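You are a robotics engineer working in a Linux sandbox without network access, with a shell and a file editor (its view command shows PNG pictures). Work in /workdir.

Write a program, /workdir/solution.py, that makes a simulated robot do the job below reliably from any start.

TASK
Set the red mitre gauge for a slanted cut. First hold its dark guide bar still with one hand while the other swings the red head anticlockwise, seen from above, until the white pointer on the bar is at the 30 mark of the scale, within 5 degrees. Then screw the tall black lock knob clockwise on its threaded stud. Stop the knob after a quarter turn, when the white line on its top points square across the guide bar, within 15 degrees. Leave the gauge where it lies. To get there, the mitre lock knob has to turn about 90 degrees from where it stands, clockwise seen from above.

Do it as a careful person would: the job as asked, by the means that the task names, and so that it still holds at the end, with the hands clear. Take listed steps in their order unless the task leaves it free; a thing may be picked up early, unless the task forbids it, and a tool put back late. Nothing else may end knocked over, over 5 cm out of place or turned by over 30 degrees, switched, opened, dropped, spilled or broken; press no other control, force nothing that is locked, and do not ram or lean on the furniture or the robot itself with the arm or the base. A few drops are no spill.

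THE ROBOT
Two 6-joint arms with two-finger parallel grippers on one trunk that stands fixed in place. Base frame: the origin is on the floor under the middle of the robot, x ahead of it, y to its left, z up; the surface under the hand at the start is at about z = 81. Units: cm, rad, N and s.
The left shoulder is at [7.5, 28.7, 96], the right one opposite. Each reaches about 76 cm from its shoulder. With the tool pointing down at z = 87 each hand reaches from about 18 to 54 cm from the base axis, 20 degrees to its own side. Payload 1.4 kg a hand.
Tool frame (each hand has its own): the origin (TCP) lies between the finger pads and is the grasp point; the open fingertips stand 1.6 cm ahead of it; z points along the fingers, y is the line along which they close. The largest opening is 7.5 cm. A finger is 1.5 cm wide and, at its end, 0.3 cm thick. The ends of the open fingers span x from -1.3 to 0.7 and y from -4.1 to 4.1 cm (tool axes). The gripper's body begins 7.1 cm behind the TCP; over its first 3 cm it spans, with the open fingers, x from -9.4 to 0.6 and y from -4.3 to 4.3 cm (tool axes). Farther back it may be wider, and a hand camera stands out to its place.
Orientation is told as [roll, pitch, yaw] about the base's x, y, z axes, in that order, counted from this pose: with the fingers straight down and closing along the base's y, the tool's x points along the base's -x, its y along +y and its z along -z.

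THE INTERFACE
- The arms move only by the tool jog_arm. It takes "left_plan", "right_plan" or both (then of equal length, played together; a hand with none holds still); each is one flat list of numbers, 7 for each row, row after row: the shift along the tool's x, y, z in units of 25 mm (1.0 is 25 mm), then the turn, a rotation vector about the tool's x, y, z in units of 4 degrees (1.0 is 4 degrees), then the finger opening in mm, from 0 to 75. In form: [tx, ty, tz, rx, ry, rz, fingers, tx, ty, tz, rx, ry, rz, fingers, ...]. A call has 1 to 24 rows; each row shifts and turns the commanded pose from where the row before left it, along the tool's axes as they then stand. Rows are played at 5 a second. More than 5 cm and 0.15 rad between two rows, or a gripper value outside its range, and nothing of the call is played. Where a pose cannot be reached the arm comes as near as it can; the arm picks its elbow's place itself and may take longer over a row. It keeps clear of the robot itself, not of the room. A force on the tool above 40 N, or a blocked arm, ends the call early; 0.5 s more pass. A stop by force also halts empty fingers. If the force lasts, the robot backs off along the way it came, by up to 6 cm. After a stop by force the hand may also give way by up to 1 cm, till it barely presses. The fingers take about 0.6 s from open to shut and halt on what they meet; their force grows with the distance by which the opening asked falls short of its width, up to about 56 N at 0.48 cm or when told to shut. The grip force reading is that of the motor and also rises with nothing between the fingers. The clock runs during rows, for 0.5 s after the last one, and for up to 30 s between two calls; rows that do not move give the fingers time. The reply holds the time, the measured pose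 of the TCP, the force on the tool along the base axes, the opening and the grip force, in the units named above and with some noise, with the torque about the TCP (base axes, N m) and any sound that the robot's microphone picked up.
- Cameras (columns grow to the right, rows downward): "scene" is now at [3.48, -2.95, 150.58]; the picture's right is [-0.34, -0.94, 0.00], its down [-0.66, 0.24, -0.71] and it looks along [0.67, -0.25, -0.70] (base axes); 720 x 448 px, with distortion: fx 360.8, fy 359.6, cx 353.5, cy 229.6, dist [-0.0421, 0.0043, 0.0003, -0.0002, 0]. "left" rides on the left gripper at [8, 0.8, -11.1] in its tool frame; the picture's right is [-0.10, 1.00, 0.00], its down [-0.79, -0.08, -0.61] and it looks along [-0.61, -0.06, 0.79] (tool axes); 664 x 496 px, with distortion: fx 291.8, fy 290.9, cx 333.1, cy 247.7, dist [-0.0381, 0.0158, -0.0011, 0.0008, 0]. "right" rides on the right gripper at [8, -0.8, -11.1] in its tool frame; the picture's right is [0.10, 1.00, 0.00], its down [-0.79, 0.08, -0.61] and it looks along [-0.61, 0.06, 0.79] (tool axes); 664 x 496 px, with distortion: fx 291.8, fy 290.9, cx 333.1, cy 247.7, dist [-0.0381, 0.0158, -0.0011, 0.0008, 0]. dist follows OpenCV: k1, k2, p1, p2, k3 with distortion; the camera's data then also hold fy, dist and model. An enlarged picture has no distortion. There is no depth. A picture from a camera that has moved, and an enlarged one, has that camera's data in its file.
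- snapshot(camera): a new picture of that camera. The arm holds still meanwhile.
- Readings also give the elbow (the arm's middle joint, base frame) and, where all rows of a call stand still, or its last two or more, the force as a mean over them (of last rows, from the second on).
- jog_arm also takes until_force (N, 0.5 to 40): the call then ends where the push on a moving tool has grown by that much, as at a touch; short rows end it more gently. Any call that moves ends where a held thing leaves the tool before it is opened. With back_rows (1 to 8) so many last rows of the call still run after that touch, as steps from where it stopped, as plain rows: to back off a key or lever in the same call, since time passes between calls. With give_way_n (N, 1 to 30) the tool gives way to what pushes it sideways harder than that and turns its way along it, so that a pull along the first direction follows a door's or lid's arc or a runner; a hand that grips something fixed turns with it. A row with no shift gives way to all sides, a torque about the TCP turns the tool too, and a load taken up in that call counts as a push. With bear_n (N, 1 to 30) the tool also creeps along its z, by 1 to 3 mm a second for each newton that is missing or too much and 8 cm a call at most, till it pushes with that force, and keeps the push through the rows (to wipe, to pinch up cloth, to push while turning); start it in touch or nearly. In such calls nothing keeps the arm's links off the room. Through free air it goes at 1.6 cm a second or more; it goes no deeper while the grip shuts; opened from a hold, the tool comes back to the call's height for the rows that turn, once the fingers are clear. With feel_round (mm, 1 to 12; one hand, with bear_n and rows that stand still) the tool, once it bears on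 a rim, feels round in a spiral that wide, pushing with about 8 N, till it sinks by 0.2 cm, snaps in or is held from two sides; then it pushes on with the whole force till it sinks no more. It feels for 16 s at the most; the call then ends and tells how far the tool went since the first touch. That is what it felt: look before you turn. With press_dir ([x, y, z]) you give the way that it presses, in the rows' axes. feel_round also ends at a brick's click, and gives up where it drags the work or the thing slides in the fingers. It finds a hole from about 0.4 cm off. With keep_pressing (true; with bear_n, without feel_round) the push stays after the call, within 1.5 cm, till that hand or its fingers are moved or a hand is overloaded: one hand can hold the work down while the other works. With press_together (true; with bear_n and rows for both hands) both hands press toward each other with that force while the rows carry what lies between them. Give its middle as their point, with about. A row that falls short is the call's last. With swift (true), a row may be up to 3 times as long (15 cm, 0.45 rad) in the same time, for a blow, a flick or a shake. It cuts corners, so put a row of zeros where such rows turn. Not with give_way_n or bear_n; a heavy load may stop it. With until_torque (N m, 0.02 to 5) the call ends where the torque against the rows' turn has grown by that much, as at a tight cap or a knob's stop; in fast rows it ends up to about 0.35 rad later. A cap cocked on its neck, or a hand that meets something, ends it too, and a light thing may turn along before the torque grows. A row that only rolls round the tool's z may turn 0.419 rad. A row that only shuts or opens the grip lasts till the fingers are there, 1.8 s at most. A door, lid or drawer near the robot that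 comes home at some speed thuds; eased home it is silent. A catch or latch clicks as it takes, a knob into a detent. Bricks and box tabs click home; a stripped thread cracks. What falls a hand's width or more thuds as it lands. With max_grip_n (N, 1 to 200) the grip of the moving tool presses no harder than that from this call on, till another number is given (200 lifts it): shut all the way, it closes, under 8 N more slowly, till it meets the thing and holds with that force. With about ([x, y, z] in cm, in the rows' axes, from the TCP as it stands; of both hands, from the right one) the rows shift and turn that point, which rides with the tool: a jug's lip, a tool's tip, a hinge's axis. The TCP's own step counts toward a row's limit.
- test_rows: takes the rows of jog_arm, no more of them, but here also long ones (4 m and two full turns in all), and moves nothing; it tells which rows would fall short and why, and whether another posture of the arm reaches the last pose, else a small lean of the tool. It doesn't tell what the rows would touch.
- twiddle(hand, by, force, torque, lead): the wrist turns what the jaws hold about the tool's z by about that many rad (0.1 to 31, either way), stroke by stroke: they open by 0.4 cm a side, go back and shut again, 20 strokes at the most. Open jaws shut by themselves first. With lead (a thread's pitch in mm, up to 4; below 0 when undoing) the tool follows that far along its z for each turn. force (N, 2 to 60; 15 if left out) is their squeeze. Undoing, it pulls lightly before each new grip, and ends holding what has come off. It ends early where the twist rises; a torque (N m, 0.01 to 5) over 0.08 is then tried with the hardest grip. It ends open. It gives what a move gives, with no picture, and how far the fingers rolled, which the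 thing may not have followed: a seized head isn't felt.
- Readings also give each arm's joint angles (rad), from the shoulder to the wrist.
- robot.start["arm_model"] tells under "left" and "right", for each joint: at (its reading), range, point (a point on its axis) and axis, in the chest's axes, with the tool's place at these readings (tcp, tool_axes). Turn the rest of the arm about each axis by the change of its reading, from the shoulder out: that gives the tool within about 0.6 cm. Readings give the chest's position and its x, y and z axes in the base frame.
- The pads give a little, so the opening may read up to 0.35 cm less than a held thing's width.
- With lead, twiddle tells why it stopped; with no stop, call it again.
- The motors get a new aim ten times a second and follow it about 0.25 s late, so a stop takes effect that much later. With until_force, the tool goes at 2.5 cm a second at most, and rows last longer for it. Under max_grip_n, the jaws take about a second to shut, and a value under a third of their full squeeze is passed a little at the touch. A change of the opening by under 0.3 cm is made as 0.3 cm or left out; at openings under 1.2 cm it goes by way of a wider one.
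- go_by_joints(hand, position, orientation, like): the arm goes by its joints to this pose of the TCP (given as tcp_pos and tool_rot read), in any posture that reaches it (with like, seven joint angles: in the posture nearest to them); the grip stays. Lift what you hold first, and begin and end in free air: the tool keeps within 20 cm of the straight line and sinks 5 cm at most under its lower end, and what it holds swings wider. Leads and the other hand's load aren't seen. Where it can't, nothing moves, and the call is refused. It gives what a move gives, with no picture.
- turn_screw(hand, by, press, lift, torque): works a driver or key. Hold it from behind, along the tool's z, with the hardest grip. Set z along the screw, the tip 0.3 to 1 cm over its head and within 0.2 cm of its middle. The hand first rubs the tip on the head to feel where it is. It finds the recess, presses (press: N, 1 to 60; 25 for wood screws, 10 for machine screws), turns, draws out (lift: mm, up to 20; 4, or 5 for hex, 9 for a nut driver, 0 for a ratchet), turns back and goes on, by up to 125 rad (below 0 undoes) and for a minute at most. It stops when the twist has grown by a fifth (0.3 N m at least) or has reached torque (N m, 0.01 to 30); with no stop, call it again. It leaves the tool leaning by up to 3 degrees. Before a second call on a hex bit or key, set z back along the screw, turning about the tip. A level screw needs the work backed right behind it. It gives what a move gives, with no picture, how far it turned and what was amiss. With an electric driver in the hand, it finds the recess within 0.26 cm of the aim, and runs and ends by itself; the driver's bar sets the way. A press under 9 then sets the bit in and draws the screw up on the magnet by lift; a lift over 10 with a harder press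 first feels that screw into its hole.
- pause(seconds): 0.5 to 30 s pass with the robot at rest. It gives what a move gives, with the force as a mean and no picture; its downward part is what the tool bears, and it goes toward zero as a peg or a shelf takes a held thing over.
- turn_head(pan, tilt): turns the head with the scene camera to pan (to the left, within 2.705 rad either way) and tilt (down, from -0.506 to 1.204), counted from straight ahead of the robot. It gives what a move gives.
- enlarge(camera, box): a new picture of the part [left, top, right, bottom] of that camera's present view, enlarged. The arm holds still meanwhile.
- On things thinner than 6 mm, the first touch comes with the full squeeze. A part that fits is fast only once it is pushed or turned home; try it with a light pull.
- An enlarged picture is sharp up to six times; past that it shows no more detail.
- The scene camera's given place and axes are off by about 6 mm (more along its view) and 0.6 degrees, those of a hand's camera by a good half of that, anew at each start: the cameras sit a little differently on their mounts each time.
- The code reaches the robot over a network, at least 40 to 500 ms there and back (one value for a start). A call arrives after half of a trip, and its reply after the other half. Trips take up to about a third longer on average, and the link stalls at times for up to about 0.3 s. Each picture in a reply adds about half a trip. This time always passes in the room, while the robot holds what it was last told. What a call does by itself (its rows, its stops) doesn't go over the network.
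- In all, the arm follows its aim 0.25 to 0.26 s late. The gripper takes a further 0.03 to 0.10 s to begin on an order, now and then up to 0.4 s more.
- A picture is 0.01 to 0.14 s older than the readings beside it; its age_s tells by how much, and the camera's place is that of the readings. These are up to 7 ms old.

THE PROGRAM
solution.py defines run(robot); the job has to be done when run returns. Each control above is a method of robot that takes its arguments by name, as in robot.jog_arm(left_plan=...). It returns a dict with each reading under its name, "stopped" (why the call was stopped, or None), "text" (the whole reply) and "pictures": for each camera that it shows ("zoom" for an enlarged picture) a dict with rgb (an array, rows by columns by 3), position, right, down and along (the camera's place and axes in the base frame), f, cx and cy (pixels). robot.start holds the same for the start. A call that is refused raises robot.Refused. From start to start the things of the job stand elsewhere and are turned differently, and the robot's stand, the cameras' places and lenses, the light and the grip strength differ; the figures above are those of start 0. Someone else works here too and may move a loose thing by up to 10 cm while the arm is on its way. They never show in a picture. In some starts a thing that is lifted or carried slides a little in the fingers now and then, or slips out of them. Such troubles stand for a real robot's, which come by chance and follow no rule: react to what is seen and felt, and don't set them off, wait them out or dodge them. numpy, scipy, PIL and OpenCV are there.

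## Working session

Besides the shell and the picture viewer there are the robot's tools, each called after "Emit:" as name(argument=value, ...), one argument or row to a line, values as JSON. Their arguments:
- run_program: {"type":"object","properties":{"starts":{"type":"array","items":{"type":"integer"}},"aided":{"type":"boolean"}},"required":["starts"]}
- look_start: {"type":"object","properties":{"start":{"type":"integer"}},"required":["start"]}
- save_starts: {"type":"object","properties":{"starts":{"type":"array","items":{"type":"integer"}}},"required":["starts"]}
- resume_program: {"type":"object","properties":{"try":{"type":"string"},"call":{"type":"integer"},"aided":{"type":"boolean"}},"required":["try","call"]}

Start 0 reads:
time: 0.0
left_tcp_pos: [25.84, 9.12, 99.65]
left_tool_rot: [0.002, -0.009, -0.002]
left_ft_force: [0.5, 0.7, -0.6]
left_wrist_torque: [0.03, 0.01, 0.01]
left_finger_gap: 7.49
left_grip_force: 0.1
left_joint angles: [0.714, 0.178, 0.0, 1.564, 1.393, 1.578, 0.714]
left_elbow: [11.1, 25.6, 121.99]
right_tcp_pos: [30.37, -13.49, 99.61]
right_tool_rot: [0.007, 0.004, 0.004]
right_ft_force: [-0.6, -0.8, -0.3]
right_wrist_torque: [0.01, -0.04, 0.0]
right_finger_gap: 7.49
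right_grip_force: 0.0
right_joint angles: [0.518, 0.23, 0.0, 1.504, 1.407, 1.564, 0.513]
right_elbow: [13.01, -25.98, 121.7]
chest position: [-0.01, 0.01, 95.99]
chest axes: [[1.0, -0.0002, 0.0], [0.0002, 1.0, 0.0], [0.0, 0.0, 1.0]]
head pan, tilt: [-0.351, 0.775]
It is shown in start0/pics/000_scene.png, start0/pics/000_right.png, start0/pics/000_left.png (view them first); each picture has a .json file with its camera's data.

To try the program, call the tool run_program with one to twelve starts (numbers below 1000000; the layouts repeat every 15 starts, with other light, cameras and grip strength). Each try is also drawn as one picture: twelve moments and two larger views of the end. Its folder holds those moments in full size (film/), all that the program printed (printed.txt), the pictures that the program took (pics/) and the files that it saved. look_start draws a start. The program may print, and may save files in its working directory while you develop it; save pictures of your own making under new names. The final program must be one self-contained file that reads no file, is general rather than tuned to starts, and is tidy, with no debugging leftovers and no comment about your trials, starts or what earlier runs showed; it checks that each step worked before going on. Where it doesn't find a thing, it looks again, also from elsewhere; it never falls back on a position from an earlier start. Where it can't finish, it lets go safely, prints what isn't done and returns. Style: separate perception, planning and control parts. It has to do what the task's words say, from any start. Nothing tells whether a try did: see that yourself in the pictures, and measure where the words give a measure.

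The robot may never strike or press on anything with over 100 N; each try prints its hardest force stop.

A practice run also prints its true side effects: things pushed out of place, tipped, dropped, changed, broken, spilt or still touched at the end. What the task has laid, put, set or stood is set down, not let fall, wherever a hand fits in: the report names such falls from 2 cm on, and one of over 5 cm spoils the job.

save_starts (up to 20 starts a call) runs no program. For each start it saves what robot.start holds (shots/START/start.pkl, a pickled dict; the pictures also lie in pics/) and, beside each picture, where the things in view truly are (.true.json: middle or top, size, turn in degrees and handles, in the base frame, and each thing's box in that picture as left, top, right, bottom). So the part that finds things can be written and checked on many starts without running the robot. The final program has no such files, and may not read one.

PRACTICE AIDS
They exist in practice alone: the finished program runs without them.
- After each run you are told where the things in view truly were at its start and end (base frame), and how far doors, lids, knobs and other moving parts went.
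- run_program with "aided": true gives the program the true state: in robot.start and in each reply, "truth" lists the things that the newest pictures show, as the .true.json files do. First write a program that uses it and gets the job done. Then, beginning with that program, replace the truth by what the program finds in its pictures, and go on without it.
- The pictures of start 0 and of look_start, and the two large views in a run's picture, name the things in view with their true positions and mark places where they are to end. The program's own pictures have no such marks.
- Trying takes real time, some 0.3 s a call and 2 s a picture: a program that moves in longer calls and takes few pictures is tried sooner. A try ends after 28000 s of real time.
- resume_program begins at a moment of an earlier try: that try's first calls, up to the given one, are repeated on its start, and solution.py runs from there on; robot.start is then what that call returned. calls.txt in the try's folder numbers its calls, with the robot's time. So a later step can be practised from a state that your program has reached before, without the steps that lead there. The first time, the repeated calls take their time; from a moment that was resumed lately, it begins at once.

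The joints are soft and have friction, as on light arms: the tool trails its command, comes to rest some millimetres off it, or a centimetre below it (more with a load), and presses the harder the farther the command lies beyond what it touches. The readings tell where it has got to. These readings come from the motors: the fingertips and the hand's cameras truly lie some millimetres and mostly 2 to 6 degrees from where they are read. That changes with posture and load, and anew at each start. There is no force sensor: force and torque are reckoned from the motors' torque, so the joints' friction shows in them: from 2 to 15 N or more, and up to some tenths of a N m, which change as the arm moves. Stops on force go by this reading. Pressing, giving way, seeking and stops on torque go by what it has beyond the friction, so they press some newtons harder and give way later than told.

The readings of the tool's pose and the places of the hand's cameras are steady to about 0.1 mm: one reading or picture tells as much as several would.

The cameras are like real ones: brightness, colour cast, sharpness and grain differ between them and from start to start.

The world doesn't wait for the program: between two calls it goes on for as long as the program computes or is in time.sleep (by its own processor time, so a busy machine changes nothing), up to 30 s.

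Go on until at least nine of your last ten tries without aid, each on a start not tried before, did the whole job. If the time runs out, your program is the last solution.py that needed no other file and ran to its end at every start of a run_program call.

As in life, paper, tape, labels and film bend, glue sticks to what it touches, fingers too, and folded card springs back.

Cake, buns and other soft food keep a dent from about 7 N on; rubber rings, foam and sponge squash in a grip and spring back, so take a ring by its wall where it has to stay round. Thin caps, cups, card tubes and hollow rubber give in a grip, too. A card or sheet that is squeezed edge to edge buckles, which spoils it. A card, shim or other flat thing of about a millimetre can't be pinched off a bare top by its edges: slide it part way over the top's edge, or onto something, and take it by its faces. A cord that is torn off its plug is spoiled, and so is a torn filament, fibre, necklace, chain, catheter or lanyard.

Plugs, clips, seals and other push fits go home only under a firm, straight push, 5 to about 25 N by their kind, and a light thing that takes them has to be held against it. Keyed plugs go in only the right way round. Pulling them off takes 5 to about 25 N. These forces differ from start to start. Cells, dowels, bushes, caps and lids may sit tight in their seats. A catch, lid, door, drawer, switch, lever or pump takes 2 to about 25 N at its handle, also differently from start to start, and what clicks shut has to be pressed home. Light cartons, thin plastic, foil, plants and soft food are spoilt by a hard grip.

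```bash
cd /workdir; ls -laR . | head -50; cat start0/pics/*.json; nproc; python3 -c "import cv2, scipy, numpy; print(cv2.__version__, scipy.__version__, numpy.__version__)"
```

```text
.:
total 16
drwxr-xr-x  4 agent agent 4096 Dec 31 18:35 .
drwxr-xr-x 22 root  root  4096 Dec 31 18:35 ..
drwxr-xr-x  2 agent agent 4096 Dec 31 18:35 pics
drwxr-xr-x  3 agent agent 4096 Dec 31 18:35 start0

./pics:
total 8
drwxr-xr-x 2 agent agent 4096 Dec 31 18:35 .
drwxr-xr-x 4 agent agent 4096 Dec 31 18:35 ..

./start0:
total 12
drwxr-xr-x 3 agent agent 4096 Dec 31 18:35 .
drwxr-xr-x 4 agent agent 4096 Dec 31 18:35 ..
drwxr-xr-x 2 agent agent 4096 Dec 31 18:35 pics

./start0/pics:
total 1216
drwxr-xr-x 2 agent agent   4096 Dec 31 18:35 .
drwxr-xr-x 3 agent agent   4096 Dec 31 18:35 ..
-rw-r--r-- 1 agent agent    274 Jan  1  1970 000_left.json
-rw-r--r-- 1 agent agent 400615 Jan  1  1970 000_left.png
-rw-r--r-- 1 agent agent    273 Jan  1  1970 000_right.json
-rw-r--r-- 1 agent agent 357711 Jan  1  1970 000_right.png
-rw-r--r-- 1 agent agent    273 Jan  1  1970 000_scene.json
-rw-r--r-- 1 agent agent 460960 Jan  1  1970 000_scene.png
{"position": [17.63, 9.92, 110.67], "right": [0.0991, 0.9951, 0.0017], "down": [0.781, -0.0787, 0.6195], "along": [0.6167, -0.0601, -0.7849], "f": 291.8, "cx": 333.1, "cy": 247.7, "fy": 290.9, "dist": [-0.0381, 0.0158, -0.0011, 0.0008, 0], "model": "radial", "age_s": 0.112}{"position": [22.34, -14.33, 110.81], "right": [-0.1008, 0.9949, 0.0065], "down": [0.7893, 0.076, 0.6093], "along": [0.6058, 0.0666, -0.7929], "f": 291.8, "cx": 333.1, "cy": 247.7, "fy": 290.9, "dist": [-0.0381, 0.0158, -0.0011, 0.0008, 0], "model": "radial", "age_s": 0.1}{"position": [3.48, -2.95, 150.58], "right": [-0.3431, -0.9393, 0.0], "down": [-0.6571, 0.24, -0.7146], "along": [0.6712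, -0.2452, -0.6996], "f": 360.8, "cx": 353.5, "cy": 229.6, "fy": 359.6, "dist": [-0.0421, 0.0043, 0.0003, -0.0002, 0], "model": "radial", "age_s": 0.097}2
4.12.0 1.16.1 2.3.5
```

View /workdir/start0/pics/000_scene.png

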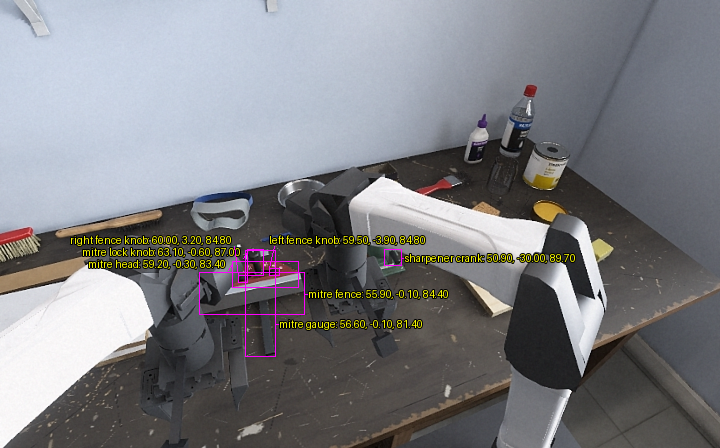

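View /workdir/start0/pics/000_right.png

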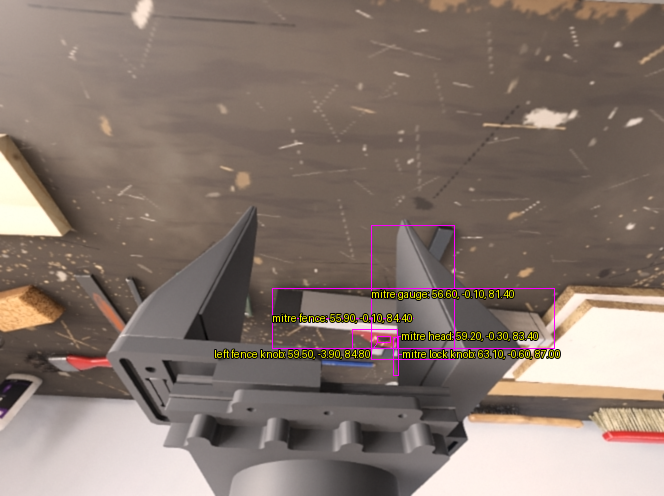

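View /workdir/start0/pics/000_left.png

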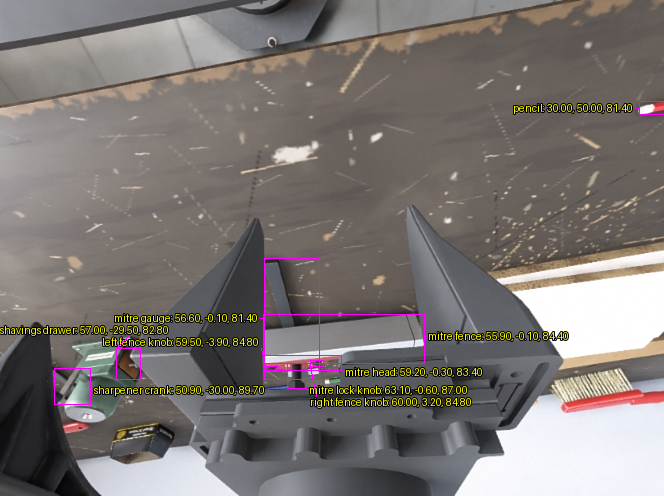

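Emit:
save_starts(
  starts=[0,1,2,3,4,5,6,7,8,9,10,11,12,13,14],
)

```text
shots/0: start.pkl, pics/000_scene.true.json, pics/000_right.true.json, pics/000_left.true.json
shots/1: start.pkl, pics/000_scene.true.json, pics/000_right.true.json, pics/000_left.true.json
shots/2: start.pkl, pics/000_scene.true.json, pics/000_right.true.json, pics/000_left.true.json
shots/3: start.pkl, pics/000_scene.true.json, pics/000_right.true.json, pics/000_left.true.json
shots/4: start.pkl, pics/000_scene.true.json, pics/000_right.true.json, pics/000_left.true.json
shots/5: start.pkl, pics/000_scene.true.json, pics/000_right.true.json, pics/000_left.true.json
shots/6: start.pkl, pics/000_scene.true.json, pics/000_right.true.json, pics/000_left.true.json
shots/7: start.pkl, pics/000_scene.true.json, pics/000_right.true.json, pics/000_left.true.json
shots/8: start.pkl, pics/000_scene.true.json, pics/000_right.true.json, pics/000_left.true.json
shots/9: start.pkl, pics/000_scene.true.json, pics/000_right.true.json, pics/000_left.true.json
shots/10: start.pkl, pics/000_scene.true.json, pics/000_right.true.json, pics/000_left.true.json
shots/11: start.pkl, pics/000_scene.true.json, pics/000_right.true.json, pics/000_left.true.json
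shots/12: start.pkl, pics/000_scene.true.json, pics/000_right.true.json, pics/000_left.true.json
shots/13: start.pkl, pics/000_scene.true.json, pics/000_right.true.json, pics/000_left.true.json
shots/14: start.pkl, pics/000_scene.true.json, pics/000_right.true.json, pics/000_left.true.json
```

```bash
cd /workdir; ls shots/0/pics; cat shots/0/pics/000_scene.true.json; python3 -c "
import pickle
s=pickle.load(open('shots/0/start.pkl','rb'))
for k,v in s.items():
    if k=='pictures':
        for c,p in v.items(): print(c,{a:(b if a!='rgb' else b.shape) for a,b in p.items()})
    else: print(k,':',v)
"
```

```text
000_left.json
000_left.png
000_left.true.json
000_right.json
000_right.png
000_right.true.json
000_scene.json
000_scene.png
000_scene.true.json
{"time_s": 0.0, "things": [{"name": "mitre gauge", "centre": [56.6, -0.1, 81.4], "size": [30.0, 6.0, 0.9], "yaw": 176.0, "tilt": 0, "foot_top_z": [81.0, 81.9], "box": [245, 250, 275, 356]}, {"name": "mitre head", "centre": [59.2, -0.3, 83.4], "handles": [[57.0, -7.2, 85.4]], "moves": "turns", "axis": [0.0, 0.0, 1.0], "pivot": [57.6, -0.2, 82.0], "now": 0.0, "shut_open": [0.0, 45.0], "box": [232, 261, 298, 287]}, {"name": "mitre lock knob", "centre": [63.1, -0.6, 87.0], "handles": [[63.1, -0.6, 88.5]], "moves": "turns", "axis": [0.0, 0.0, -1.0], "pivot": [63.1, -0.6, 86.0], "now": 0.0, "shut_open": [0.0, 120.0], "box": [247, 249, 263, 275]}, {"name": "sharpener crank", "centre": [50.9, -30.0, 89.7], "handles": [[49.8, -30.0, 90.8]], "moves": "turns", "axis": [1.0, 0.0, 0.0], "pivot": [53.0, -30.0, 87.0], "now": 0.0, "shut_open": [0.0, 360.0], "box": [384, 249, 401, 265]}, {"name": "mitre fence", "centre": [55.9, -0.1, 84.4], "handles": [[56.9, 14.9, 85.6]], "moves": "slides", "axis": [-0.07, -1.0, 0.0], "now": 0.0, "shut_open":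 [0.0, 5.0], "box": [199, 272, 304, 314]}, {"name": "left fence knob", "centre": [59.5, -3.9, 84.8], "handles": [[59.6, -4.0, 84.8]], "moves": "turns", "axis": [-1.0, 0.07, 0.0], "pivot": [58.4, -3.9, 84.8], "now": 120.0, "shut_open": [0.0, 120.0], "box": [269, 268, 279, 275]}, {"name": "shavings drawer", "centre": [57.0, -29.5, 82.8], "handles": [[57.0, -26.1, 83.4]], "moves": "slides", "axis": [0.0, 1.0, 0.0], "now": 0.0, "shut_open": [0.0, 4.0]}, {"name": "right fence knob", "centre": [60.0, 3.2, 84.8], "handles": [[60.1, 3.2, 84.8]], "moves": "turns", "axis": [-1.0, 0.07, 0.0], "pivot": [58.8, 3.3, 84.8], "now": 120.0, "shut_open": [0.0, 120.0], "box": [238, 275, 247, 282]}, {"name": "pencil", "centre": [30.0, 50.0, 81.4], "size": [15.0, 0.8, 0.7], "yaw": -90.0, "tilt": 0, "foot_top_z": [81.0, 81.7]}]}stopped : None
text : time: 0.0
left_tcp_pos: [25.84, 9.12, 99.65]
left_tool_rot: [0.002, -0.009, -0.002]
left_ft_force: [0.5, 0.7, -0.6]
left_wrist_torque: [0.03, 0.01, 0.01]
left_finger_gap: 7.49
left_grip_force: 0.1
left_joint angles: [0.714, 0.178, 0.0, 1.564, 1.393, 1.578, 0.714]
left_elbow: [11.1, 25.6, 121.99]
right_tcp_pos: [30.37, -13.49, 99.61]
right_tool_rot: [0.007, 0.004, 0.004]
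right_ft_force: [-0.6, -0.8, -0.3]
right_wrist_torque: [0.01, -0.04, 0.0]
right_finger_gap: 7.49
right_grip_force: 0.0
right_joint angles: [0.518, 0.23, 0.0, 1.504, 1.407, 1.564, 0.513]
right_elbow: [13.01, -25.98, 121.7]
chest position: [-0.01, 0.01, 95.99]
chest axes: [[1.0, -0.0002, 0.0], [0.0002, 1.0, 0.0], [0.0, 0.0, 1.0]]
head pan, tilt: [-0.351, 0.775]
time : 0.0
left_tcp_pos : [25.84, 9.12, 99.65]
left_tool_rot : [0.002, -0.009, -0.002]
left_ft_force : [0.5, 0.7, -0.6]
left_wrist_torque : [0.03, 0.01, 0.01]
left_finger_gap : 7.49
left_grip_force : 0.1
left_joint angles : [0.714, 0.178, 0.0, 1.564, 1.393, 1.578, 0.714]
left_elbow : [11.1, 25.6, 121.99]
right_tcp_pos : [30.37, -13.49, 99.61]
right_tool_rot : [0.007, 0.004, 0.004]
right_ft_force : [-0.6, -0.8, -0.3]
right_wrist_torque : [0.01, -0.04, 0.0]
right_finger_gap : 7.49
right_grip_force : 0.0
right_joint angles : [0.518, 0.23, 0.0, 1.504, 1.407, 1.564, 0.513]
right_elbow : [13.01, -25.98, 121.7]
chest position : [-0.01, 0.01, 95.99]
chest axes : [[1.0, -0.0002, 0.0], [0.0002, 1.0, 0.0], [0.0, 0.0, 1.0]]
head pan, tilt : [-0.351, 0.775]
scene {'position': array([  3.48,  -2.95, 150.58]), 'right': array([-0.3431, -0.9393,  0.    ]), 'down': array([-0.6571,  0.24  , -0.7146]), 'along': array([ 0.6712, -0.2452, -0.6996]), 'f': 360.8, 'cx': 353.5, 'cy': 229.6, 'fy': 359.6, 'dist': array([-0.0421,  0.0043,  0.0003, -0.0002,  0.    ]), 'model': 'radial', 'age_s': 0.097, 'rgb': (448, 720, 3)}
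right {'position': array([ 22.34, -14.33, 110.81]), 'right': array([-0.1008,  0.9949,  0.0065]), 'down': array([0.7893, 0.076 , 0.6093]), 'along': array([ 0.6058,  0.0666, -0.7929]), 'f': 291.8, 'cx': 333.1, 'cy': 247.7, 'fy': 290.9, 'dist': array([-0.0381,  0.0158, -0.0011,  0.0008,  0.    ]), 'model': 'radial', 'age_s': 0.1, 'rgb': (496, 664, 3)}
left {'position': array([ 17.63,   9.92, 110.67]), 'right': array([0.0991, 0.9951, 0.0017]), 'down': array([ 0.781 , -0.0787,  0.6195]), 'along': array([ 0.6167, -0.0601, -0.7849]), 'f': 291.8, 'cx': 333.1, 'cy': 247.7, 'fy': 290.9, 'dist': array([-0.0381,  0.0158, -0.0011,  0.0008,  0.    ]), 'model': 'radial', 'age_s': 0.112, 'rgb': (496, 664, 3)}
arm_model : {'left': {'at': [0.71471, 0.17855, 0.0, 1.56347, 1.3933, 1.5776, 0.71349], 'range': [[-2.58309, 3.01942], [-1.53589, 2.05949], [0.0, 0.0], [0.03491, 3.05433], [-1.53589, 1.53589], [0.03491, 3.10669], [-2.05949, 2.05949]], 'point': [[6.0, 30.0, -4.09], [7.51, 28.69, 0.0], [7.51, 28.69, 0.0], [11.05, 25.62, 25.98], [30.06, 9.12, 27.72], [33.08, 6.51, 20.35], [30.13, 9.1, 16.79]], 'axis': [[0.0, 0.0, -1.0], [0.6554, 0.7553, 0.0], [0.0, 0.0, 0.0], [0.6554, 0.7553, 0.0], [0.6554, 0.7553, 0.0], [0.7553, -0.6553, 0.0064], [-0.0093, -0.001, 1.0]], 'slides': [False, False, False, False, False, False, False], 'tcp': [25.85, 9.12, 3.65], 'tool_axes': [[-1.0, 0.0011, -0.0093], [0.0011, 1.0, 0.001], [0.0093, 0.001, -1.0]]}, 'right': {'at': [0.51766, 0.23038, 0.0, 1.5043, 1.40743, 1.56312, 0.51382], 'range': [[-2.58309, 3.01942], [-1.53589, 2.05949], [0.0, 0.0], [0.03491, 3.05433], [-1.53589, 1.53589], [0.03491, 3.10669], [-2.05949, 2.05949]], 'point': [[6.0, -30.0, -4.09], [7.74, -29.01, 0.0], [7.74, -29.01, 0.0], [12.98, -26.02, 25.7], [34.83, -13.58, 27.63], [38.26, -11.63, 20.22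], [34.82, -13.56, 16.7]], 'axis': [[0.0, 0.0, 1.0], [-0.4949, 0.869, 0.0], [0.0, 0.0, 0.0], [-0.4949, 0.869, 0.0], [-0.4949, 0.869, 0.0], [-0.869, -0.4949, 0.0004], [-0.0042, 0.0065, -1.0]], 'slides': [False, False, False, False, False, False, False], 'tcp': [30.36, -13.49, 3.61], 'tool_axes': [[-1.0, -0.0038, 0.0041], [-0.0038, 1.0, 0.0065], [-0.0042, 0.0065, -1.0]]}}
```

```bash
cd /workdir; cat > tools_list.py <<'E'
import json,pickle,sys,glob
for i in range(15):
    t={}
    for c in ['scene','left','right']:
        for th in json.load(open(f'shots/{i}/pics/000_{c}.true.json'))['things']: t[th['name']]=th
    s=pickle.load(open(f'shots/{i}/start.pkl','rb'))
    print(i, 'L',s['left_tcp_pos'],'R',s['right_tcp_pos'],s['head pan, tilt'], s['pictures']['scene']['position'], s['pictures']['scene']['f'], s['pictures']['left']['f'],s['chest position'])
    for n in t:
        th=t[n]
        print('    ',n,{k:v for k,v in th.items() if k not in('name','box','moves','tilt')})
E
python3 tools_list.py | grep -v fence
python3 -c "
from PIL import Image
W=Image.new('RGB',(720*3,448*5))
for i in range(15):
    W.paste(Image.open(f'shots/{i}/pics/000_scene.png'),((i%3)*720,(i//3)*448))
W.save('all.png')"
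```

```text
0 L [25.84, 9.12, 99.65] R [30.37, -13.49, 99.61] [-0.351, 0.775] [  3.48  -2.95 150.58] 360.8 291.8 [-0.01, 0.01, 95.99]
     mitre gauge {'centre': [56.6, -0.1, 81.4], 'size': [30.0, 6.0, 0.9], 'yaw': 176.0, 'foot_top_z': [81.0, 81.9]}
     mitre head {'centre': [59.2, -0.3, 83.4], 'handles': [[57.0, -7.2, 85.4]], 'axis': [0.0, 0.0, 1.0], 'pivot': [57.6, -0.2, 82.0], 'now': 0.0, 'shut_open': [0.0, 45.0]}
     mitre lock knob {'centre': [63.1, -0.6, 87.0], 'handles': [[63.1, -0.6, 88.5]], 'axis': [0.0, 0.0, -1.0], 'pivot': [63.1, -0.6, 86.0], 'now': 0.0, 'shut_open': [0.0, 120.0]}
     sharpener crank {'centre': [50.9, -30.0, 89.7], 'handles': [[49.8, -30.0, 90.8]], 'axis': [1.0, 0.0, 0.0], 'pivot': [53.0, -30.0, 87.0], 'now': 0.0, 'shut_open': [0.0, 360.0]}
     shavings drawer {'centre': [57.0, -29.5, 82.8], 'handles': [[57.0, -26.1, 83.4]], 'axis': [0.0, 1.0, 0.0], 'now': 0.0, 'shut_open': [0.0, 4.0]}
     pencil {'centre': [30.0, 50.0, 81.4], 'size': [15.0, 0.8, 0.7], 'yaw': -90.0, 'foot_top_z': [81.0, 81.7]}
1 L [31.02, 12.54, 99.7] R [29.15, -16.51, 99.66] [0.04, 1.183] [  1.33   0.24 147.57] 303.4 291.8 [0.01, 0.01, 96.01]
     mitre gauge {'centre': [41.1, 2.7, 81.4], 'size': [30.0, 6.0, 0.9], 'yaw': 134.0, 'foot_top_z': [81.0, 81.9]}
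     mitre head {'centre': [42.9, 0.9, 83.4], 'handles': [[36.7, -2.8, 85.4]], 'axis': [0.0, 0.0, 1.0], 'pivot': [41.8, 2.0, 82.0], 'now': 0.0, 'shut_open': [0.0, 45.0]}
     mitre lock knob {'centre': [45.6, -2.0, 87.0], 'handles': [[45.6, -2.0, 88.5]], 'axis': [0.0, 0.0, -1.0], 'pivot': [45.6, -2.0, 86.0], 'now': 0.0, 'shut_open': [0.0, 120.0]}
     sharpener crank {'centre': [50.9, -30.0, 89.7], 'handles': [[49.8, -30.0, 90.8]], 'axis': [1.0, 0.0, 0.0], 'pivot': [53.0, -30.0, 87.0], 'now': 0.0, 'shut_open': [0.0, 360.0]}
     shavings drawer {'centre': [57.0, -29.5, 82.8], 'handles': [[57.0, -26.1, 83.4]], 'axis': [0.0, 1.0, 0.0], 'now': 0.0, 'shut_open': [0.0, 4.0]}
     pencil {'centre': [30.0, 50.0, 81.4], 'size': [15.0, 0.8, 0.7], 'yaw': -90.0, 'foot_top_z': [81.0, 81.7]}
2 L [29.62, 15.17, 99.66] R [29.52, -15.31, 99.6] [0.529, 1.059] [  1.33   3.47 148.37] 310.6 291.8 [-0.01, -0.0, 96.02]
     mitre gauge {'centre': [40.8, 4.8, 81.4], 'size': [30.0, 6.0, 0.9], 'yaw': 125.0, 'foot_top_z': [81.0, 81.9]}
     mitre head {'centre': [42.3, 2.7, 83.4], 'handles': [[35.6, 0.1, 85.4]], 'axis': [0.0, 0.0, 1.0], 'pivot': [41.4, 4.0, 82.0], 'now': 0.0, 'shut_open': [0.0, 45.0]}
     mitre lock knob {'centre': [44.5, -0.5, 87.0], 'handles': [[44.5, -0.5, 88.5]], 'axis': [0.0, 0.0, -1.0], 'pivot': [44.5, -0.5, 86.0], 'now': 0.0, 'shut_open': [0.0, 120.0]}
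     sharpener crank {'centre': [50.9, -30.0, 89.7], 'handles': [[49.8, -30.0, 90.8]], 'axis': [1.0, 0.0, 0.0], 'pivot': [53.0, -30.0, 87.0], 'now': 0.0, 'shut_open': [0.0, 360.0]}
     shavings drawer {'centre': [57.0, -29.5, 82.8], 'handles': [[57.0, -26.1, 83.4]], 'axis': [0.0, 1.0, 0.0], 'now': 0.0, 'shut_open': [0.0, 4.0]}
     pencil {'centre': [30.0, 50.0, 81.4], 'size': [15.0, 0.8, 0.7], 'yaw': -90.0, 'foot_top_z': [81.0, 81.7]}
3 L [26.87, 4.18, 99.82] R [28.34, -17.7, 99.64] [-0.068, 0.916] [  3.2   -0.54 149.41] 300.7 291.8 [0.0, -0.01, 96.01]
     mitre gauge {'centre': [37.0, -12.1, 81.4], 'size': [30.0, 6.0, 0.9], 'yaw': -76.0, 'foot_top_z': [81.0, 81.9]}
     mitre head {'centre': [36.4, -9.6, 83.4], 'handles': [[43.6, -9.5, 85.4]], 'axis': [0.0, 0.0, 1.0], 'pivot': [36.8, -11.1, 82.0], 'now': 0.0, 'shut_open': [0.0, 45.0]}
     mitre lock knob {'centre': [35.4, -5.8, 87.0], 'handles': [[35.4, -5.8, 88.5]], 'axis': [0.0, 0.0, -1.0], 'pivot': [35.4, -5.8, 86.0], 'now': 0.0, 'shut_open': [0.0, 120.0]}
     sharpener crank {'centre': [50.9, -35.0, 89.7], 'handles': [[49.8, -35.0, 90.8]], 'axis': [1.0, 0.0, 0.0], 'pivot': [53.0, -35.0, 87.0], 'now': 0.0, 'shut_open': [0.0, 360.0]}
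4 L [30.57, 29.99, 102.91] R [29.97, -43.22, 102.98] [-0.848, 0.96] [  0.39  -5.67 149.09] 349.4 291.8 [0.01, 0.01, 96.02]
     mitre gauge {'centre': [37.8, -21.3, 81.4], 'size': [30.0, 6.0, 0.9], 'yaw': -148.0, 'foot_top_z': [81.0, 81.9]}
     mitre head {'centre': [39.9, -20.0, 83.4], 'handles': [[42.2, -26.8, 85.4]], 'axis': [0.0, 0.0, 1.0], 'pivot': [38.6, -20.8, 82.0], 'now': 0.0, 'shut_open': [0.0, 45.0]}
     mitre lock knob {'centre': [43.3, -17.9, 87.0], 'handles': [[43.3, -17.9, 88.5]], 'axis': [0.0, 0.0, -1.0], 'pivot': [43.3, -17.9, 86.0], 'now': 0.0, 'shut_open': [0.0, 120.0]}
     pencil {'centre': [30.0, 30.0, 81.4], 'size': [15.0, 0.8, 0.7], 'yaw': -90.0, 'foot_top_z': [81.0, 81.7]}
     sharpener crank {'centre': [50.9, -50.0, 89.7], 'handles': [[49.8, -50.0, 90.8]], 'axis': [1.0, 0.0, 0.0], 'pivot': [53.0, -50.0, 87.0], 'now': 0.0, 'shut_open': [0.0, 360.0]}
     shavings drawer {'centre': [57.0, -49.5, 82.8], 'handles': [[57.0, -46.1, 83.4]], 'axis': [0.0, 1.0, 0.0], 'now': 0.0, 'shut_open': [0.0, 4.0]}
     blue tape hook {'centre': [51.4, 54.9, 82.8], 'handles': [[51.2, 53.2, 82.8]], 'axis': [0.17, -0.99, 0.0], 'now': -0.0, 'shut_open': [0.0, 4.0]}
     small white panel {'centre': [63.5, 24.0, 83.4], 'size': [40.0, 22.0, 1.6], 'yaw': -92.0, 'foot_top_z': [82.6, 84.2]}
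     large white panel {'centre': [63.0, 25.0, 81.8], 'size': [45.0, 25.0, 1.6], 'yaw': -89.0, 'foot_top_z': [81.0, 82.6]}
     blue tape lock {'centre': [54.9, 54.1, 82.8], 'handles': [[55.0, 53.8, 82.8]], 'axis': [-0.92, -0.4, 0.0], 'now': 0.0, 'shut_open': [0.0, 0.7]}
     blue tape measure {'centre': [54.5, 57.7, 83.0], 'size': [7.4, 7.5, 4.0], 'yaw': -80.0, 'foot_top_z': [81.0, 85.0]}
     short pine board {'centre': [40.0, -80.0, 81.9], 'size': [26.0, 12.0, 1.8], 'yaw': -88.0, 'foot_top_z': [81.0, 82.8]}
     steel rod {'centre': [64.0, -63.2, 81.5], 'size': [20.0, 1.0, 1.0], 'yaw': -5.0, 'foot_top_z': [80.8, 82.1]}
5 L [30.57, 13.05, 99.66] R [30.6, -13.61, 99.68] [-0.398, 1.114] [  1.37  -2.51 148.  ] 366.2 291.8 [0.01, -0.01, 96.01]
     mitre gauge {'centre': [58.4, -6.2, 81.4], 'size': [30.0, 6.0, 0.9], 'yaw': -127.0, 'foot_top_z': [81.0, 81.9]}
     mitre head {'centre': [59.9, -4.2, 83.4], 'handles': [[64.5, -9.7, 85.4]], 'axis': [0.0, 0.0, 1.0], 'pivot': [59.0, -5.4, 82.0], 'now': 0.0, 'shut_open': [0.0, 45.0]}
     mitre lock knob {'centre': [62.3, -1.0, 87.0], 'handles': [[62.3, -1.0, 88.5]], 'axis': [0.0, 0.0, -1.0], 'pivot': [62.3, -1.0, 86.0], 'now': 0.0, 'shut_open': [0.0, 120.0]}
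     pencil {'centre': [30.0, 40.0, 81.4], 'size': [15.0, 0.8, 0.7], 'yaw': -90.0, 'foot_top_z': [81.0, 81.7]}
     sharpener crank {'centre': [50.9, -40.0, 89.7], 'handles': [[49.8, -40.0, 90.8]], 'axis': [1.0, 0.0, 0.0], 'pivot': [53.0, -40.0, 87.0], 'now': 0.0, 'shut_open': [0.0, 360.0]}
     shavings drawer {'centre': [57.0, -39.5, 82.8], 'handles': [[57.0, -36.1, 83.4]], 'axis': [0.0, 1.0, 0.0], 'now': 0.0, 'shut_open': [0.0, 4.0]}
     small white panel {'centre': [63.5, 34.0, 83.4], 'size': [40.0, 22.0, 1.6], 'yaw': -92.0, 'foot_top_z': [82.6, 84.2]}
     large white panel {'centre': [63.0, 35.0, 81.8], 'size': [45.0, 25.0, 1.6], 'yaw': -89.0, 'foot_top_z': [81.0, 82.6]}
6 L [33.09, 28.05, 99.68] R [26.96, -3.12, 99.61] [-0.082, 0.916] [  3.19  -0.64 149.42] 324.9 291.8 [-0.0, 0.0, 95.98]
     mitre gauge {'centre': [40.4, 13.6, 81.4], 'size': [30.0, 6.0, 0.9], 'yaw': -88.0, 'foot_top_z': [81.0, 81.9]}
     mitre head {'centre': [40.4, 16.2, 83.4], 'handles': [[47.4, 14.7, 85.4]], 'axis': [0.0, 0.0, 1.0], 'pivot': [40.4, 14.6, 82.0], 'now': 0.0, 'shut_open': [0.0, 45.0]}
     mitre lock knob {'centre': [40.3, 20.1, 87.0], 'handles': [[40.3, 20.1, 88.5]], 'axis': [0.0, 0.0, -1.0], 'pivot': [40.3, 20.1, 86.0], 'now': 0.0, 'shut_open': [0.0, 120.0]}
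     pencil {'centre': [35.0, 50.0, 81.4], 'size': [15.0, 0.8, 0.7], 'yaw': -90.0, 'foot_top_z': [81.0, 81.7]}
     sharpener crank {'centre': [55.9, -30.0, 89.7], 'handles': [[54.8, -30.0, 90.8]], 'axis': [1.0, 0.0, 0.0], 'pivot': [58.0, -30.0, 87.0], 'now': 0.0, 'shut_open': [0.0, 360.0]}
     small white panel {'centre': [68.5, 44.0, 83.4], 'size': [40.0, 22.0, 1.6], 'yaw': -92.0, 'foot_top_z': [82.6, 84.2]}
     large white panel {'centre': [68.0, 45.0, 81.8], 'size': [45.0, 25.0, 1.6], 'yaw': -89.0, 'foot_top_z': [81.0, 82.6]}
7 L [25.67, 9.01, 99.67] R [28.57, -17.0, 102.74] [-0.321, 0.911] [  2.85  -2.48 149.45] 311.6 291.8 [0.0, -0.0, 96.01]
     mitre gauge {'centre': [46.9, 1.3, 81.4], 'size': [30.0, 6.0, 0.9], 'yaw': 148.0, 'foot_top_z': [81.0, 81.9]}
     mitre head {'centre': [49.1, 0.0, 83.4], 'handles': [[44.0, -5.1, 85.4]], 'axis': [0.0, 0.0, 1.0], 'pivot': [47.8, 0.8, 82.0], 'now': 0.0, 'shut_open': [0.0, 45.0]}
     mitre lock knob {'centre': [52.5, -2.1, 87.0], 'handles': [[52.5, -2.1, 88.5]], 'axis': [0.0, 0.0, -1.0], 'pivot': [52.5, -2.1, 86.0], 'now': 0.0, 'shut_open': [0.0, 120.0]}
     sharpener crank {'centre': [50.9, -30.0, 89.7], 'handles': [[49.8, -30.0, 90.8]], 'axis': [1.0, 0.0, 0.0], 'pivot': [53.0, -30.0, 87.0], 'now': 0.0, 'shut_open': [0.0, 360.0]}
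     shavings drawer {'centre': [57.0, -29.5, 82.8], 'handles': [[57.0, -26.1, 83.4]], 'axis': [0.0, 1.0, 0.0], 'now': 0.0, 'shut_open': [0.0, 4.0]}
     pencil {'centre': [30.0, 50.0, 81.4], 'size': [15.0, 0.8, 0.7], 'yaw': -90.0, 'foot_top_z': [81.0, 81.7]}
8 L [27.13, 2.09, 99.79] R [26.58, -29.12, 99.58] [-0.047, 1.145] [  1.63  -0.29 147.8 ] 386.7 291.8 [0.0, -0.0, 96.0]
     mitre gauge {'centre': [40.9, -9.7, 81.4], 'size': [30.0, 6.0, 0.9], 'yaw': 101.0, 'foot_top_z': [81.0, 81.9]}
     mitre head {'centre': [41.4, -12.2, 83.4], 'handles': [[34.2, -11.9, 85.4]], 'axis': [0.0, 0.0, 1.0], 'pivot': [41.1, -10.7, 82.0], 'now': 0.0, 'shut_open': [0.0, 45.0]}
     mitre lock knob {'centre': [42.1, -16.1, 87.0], 'handles': [[42.1, -16.1, 88.5]], 'axis': [0.0, 0.0, -1.0], 'pivot': [42.1, -16.1, 86.0], 'now': 0.0, 'shut_open': [0.0, 120.0]}
     sharpener crank {'centre': [50.9, -40.0, 89.7], 'handles': [[49.8, -40.0, 90.8]], 'axis': [1.0, 0.0, 0.0], 'pivot': [53.0, -40.0, 87.0], 'now': 0.0, 'shut_open': [0.0, 360.0]}
     shavings drawer {'centre': [57.0, -39.5, 82.8], 'handles': [[57.0, -36.1, 83.4]], 'axis': [0.0, 1.0, 0.0], 'now': 0.0, 'shut_open': [0.0, 4.0]}
     pencil {'centre': [30.0, 40.0, 81.4], 'size': [15.0, 0.8, 0.7], 'yaw': -90.0, 'foot_top_z': [81.0, 81.7]}
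9 L [26.88, 5.65, 99.5] R [28.4, -17.47, 99.63] [-0.178, 1.124] [  1.7   -1.13 147.94] 388.0 291.8 [0.02, 0.01, 96.0]
     mitre gauge {'centre': [41.3, -2.2, 81.4], 'size': [30.0, 6.0, 0.9], 'yaw': 149.0, 'foot_top_z': [81.0, 81.9]}
     mitre head {'centre': [43.6, -3.5, 83.4], 'handles': [[38.6, -8.7, 85.4]], 'axis': [0.0, 0.0, 1.0], 'pivot': [42.2, -2.7, 82.0], 'now': 0.0, 'shut_open': [0.0, 45.0]}
     mitre lock knob {'centre': [46.9, -5.5, 87.0], 'handles': [[46.9, -5.5, 88.5]], 'axis': [0.0, 0.0, -1.0], 'pivot': [46.9, -5.5, 86.0], 'now': 0.0, 'shut_open': [0.0, 120.0]}
     sharpener crank {'centre': [55.9, -35.0, 89.7], 'handles': [[54.8, -35.0, 90.8]], 'axis': [1.0, 0.0, 0.0], 'pivot': [58.0, -35.0, 87.0], 'now': 0.0, 'shut_open': [0.0, 360.0]}
     shavings drawer {'centre': [62.0, -34.5, 82.8], 'handles': [[62.0, -31.1, 83.4]], 'axis': [0.0, 1.0, 0.0], 'now': 0.0, 'shut_open': [0.0, 4.0]}
10 L [25.92, 8.15, 99.67] R [28.65, -17.04, 99.61] [-0.415, 1.005] [  2.03  -2.92 148.75] 326.6 291.8 [0.0, -0.0, 95.98]
     mitre gauge {'centre': [52.9, -3.1, 81.4], 'size': [30.0, 6.0, 0.9], 'yaw': -119.0, 'foot_top_z': [81.0, 81.9]}
     mitre head {'centre': [54.2, -0.8, 83.4], 'handles': [[59.5, -5.7, 85.4]], 'axis': [0.0, 0.0, 1.0], 'pivot': [53.4, -2.2, 82.0], 'now': 0.0, 'shut_open': [0.0, 45.0]}
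     mitre lock knob {'centre': [56.0, 2.6, 87.0], 'handles': [[56.0, 2.6, 88.5]], 'axis': [0.0, 0.0, -1.0], 'pivot': [56.0, 2.6, 86.0], 'now': 0.0, 'shut_open': [0.0, 120.0]}
     sharpener crank {'centre': [50.9, -30.0, 89.7], 'handles': [[49.8, -30.0, 90.8]], 'axis': [1.0, 0.0, 0.0], 'pivot': [53.0, -30.0, 87.0], 'now': 0.0, 'shut_open': [0.0, 360.0]}
     shavings drawer {'centre': [57.0, -29.5, 82.8], 'handles': [[57.0, -26.1, 83.4]], 'axis': [0.0, 1.0, 0.0], 'now': 0.0, 'shut_open': [0.0, 4.0]}
     pencil {'centre': [30.0, 50.0, 81.4], 'size': [15.0, 0.8, 0.7], 'yaw': -90.0, 'foot_top_z': [81.0, 81.7]}
11 L [31.39, 11.35, 99.74] R [31.29, -11.82, 99.64] [-0.262, 0.955] [  2.72  -1.96 149.12] 396.2 291.8 [0.0, -0.0, 96.02]
     mitre gauge {'centre': [47.0, -0.2, 81.4], 'size': [30.0, 6.0, 0.9], 'yaw': 69.0, 'foot_top_z': [81.0, 81.9]}
     mitre head {'centre': [46.0, -2.6, 83.4], 'handles': [[40.1, 1.5, 85.4]], 'axis': [0.0, 0.0, 1.0], 'pivot': [46.6, -1.1, 82.0], 'now': 0.0, 'shut_open': [0.0, 45.0]}
     mitre lock knob {'centre': [44.6, -6.2, 87.0], 'handles': [[44.6, -6.2, 88.5]], 'axis': [0.0, 0.0, -1.0], 'pivot': [44.6, -6.2, 86.0], 'now': 0.0, 'shut_open': [0.0, 120.0]}
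     sharpener crank {'centre': [60.9, -30.0, 89.7], 'handles': [[59.8, -30.0, 90.8]], 'axis': [1.0, 0.0, 0.0], 'pivot': [63.0, -30.0, 87.0], 'now': 0.0, 'shut_open': [0.0, 360.0]}
     pencil {'centre': [40.0, 50.0, 81.4], 'size': [15.0, 0.8, 0.7], 'yaw': -90.0, 'foot_top_z': [81.0, 81.7]}
     shavings drawer {'centre': [67.0, -29.5, 82.8], 'handles': [[67.0, -26.1, 83.4]], 'axis': [0.0, 1.0, 0.0], 'now': 0.0, 'shut_open': [0.0, 4.0]}
12 L [27.09, 3.98, 99.71] R [32.31, -22.7, 99.66] [-0.126, 0.876] [  3.39  -1.01 149.73] 308.4 291.8 [0.01, -0.0, 96.0]
     mitre gauge {'centre': [48.0, -11.9, 81.4], 'size': [30.0, 6.0, 0.9], 'yaw': -135.0, 'foot_top_z': [81.0, 81.9]}
     mitre head {'centre': [49.8, -10.1, 83.4], 'handles': [[53.6, -16.2, 85.4]], 'axis': [0.0, 0.0, 1.0], 'pivot': [48.7, -11.2, 82.0], 'now': 0.0, 'shut_open': [0.0, 45.0]}
     mitre lock knob {'centre': [52.6, -7.3, 87.0], 'handles': [[52.6, -7.3, 88.5]], 'axis': [0.0, 0.0, -1.0], 'pivot': [52.6, -7.3, 86.0], 'now': 0.0, 'shut_open': [0.0, 120.0]}
     sharpener crank {'centre': [50.9, -40.0, 89.7], 'handles': [[49.8, -40.0, 90.8]], 'axis': [1.0, 0.0, 0.0], 'pivot': [53.0, -40.0, 87.0], 'now': 0.0, 'shut_open': [0.0, 360.0]}
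     shavings drawer {'centre': [57.0, -39.5, 82.8], 'handles': [[57.0, -36.1, 83.4]], 'axis': [0.0, 1.0, 0.0], 'now': 0.0, 'shut_open': [0.0, 4.0]}
     pencil {'centre': [30.0, 40.0, 81.4], 'size': [15.0, 0.8, 0.7], 'yaw': -90.0, 'foot_top_z': [81.0, 81.7]}
13 L [27.19, -0.54, 99.81] R [28.34, -27.4, 99.59] [-0.567, 1.101] [  0.94  -3.53 148.08] 335.4 291.8 [-0.0, -0.01, 96.0]
     mitre gauge {'centre': [36.4, -12.2, 81.4], 'size': [30.0, 6.0, 0.9], 'yaw': 130.0, 'foot_top_z': [81.0, 81.9]}
     mitre head {'centre': [38.0, -14.2, 83.4], 'handles': [[31.5, -17.4, 85.4]], 'axis': [0.0, 0.0, 1.0], 'pivot': [37.0, -13.0, 82.0], 'now': 0.0, 'shut_open': [0.0, 45.0]}
     mitre lock knob {'centre': [40.5, -17.2, 87.0], 'handles': [[40.5, -17.2, 88.5]], 'axis': [0.0, 0.0, -1.0], 'pivot': [40.5, -17.2, 86.0], 'now': 0.0, 'shut_open': [0.0, 120.0]}
     sharpener crank {'centre': [50.9, -40.0, 89.7], 'handles': [[49.8, -40.0, 90.8]], 'axis': [1.0, 0.0, 0.0], 'pivot': [53.0, -40.0, 87.0], 'now': 0.0, 'shut_open': [0.0, 360.0]}
     shavings drawer {'centre': [57.0, -39.5, 82.8], 'handles': [[57.0, -36.1, 83.4]], 'axis': [0.0, 1.0, 0.0], 'now': 0.0, 'shut_open': [0.0, 4.0]}
     pencil {'centre': [30.0, 40.0, 81.4], 'size': [15.0, 0.8, 0.7], 'yaw': -90.0, 'foot_top_z': [81.0, 81.7]}
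14 L [26.34, 7.01, 99.61] R [27.68, -18.67, 102.99] [-0.002, 0.724] [ 4.4500e+00 -2.0000e-02  1.5083e+02] 315.1 291.8 [0.01, -0.02, 96.03]
     mitre gauge {'centre': [57.7, -18.2, 81.4], 'size': [30.0, 6.0, 0.9], 'yaw': -86.0, 'foot_top_z': [81.0, 81.9]}
     mitre head {'centre': [57.5, -15.6, 83.4], 'handles': [[64.6, -16.9, 85.4]], 'axis': [0.0, 0.0, 1.0], 'pivot': [57.6, -17.2, 82.0], 'now': 0.0, 'shut_open': [0.0, 45.0]}
     mitre lock knob {'centre': [57.2, -11.7, 87.0], 'handles': [[57.2, -11.7, 88.5]], 'axis': [0.0, 0.0, -1.0], 'pivot': [57.2, -11.7, 86.0], 'now': 0.0, 'shut_open': [0.0, 120.0]}
     pencil {'centre': [35.0, 30.0, 81.4], 'size': [15.0, 0.8, 0.7], 'yaw': -90.0, 'foot_top_z': [81.0, 81.7]}
     sharpener crank {'centre': [55.9, -50.0, 89.7], 'handles': [[54.8, -50.0, 90.8]], 'axis': [1.0, 0.0, 0.0], 'pivot': [58.0, -50.0, 87.0], 'now': 0.0, 'shut_open': [0.0, 360.0]}
```

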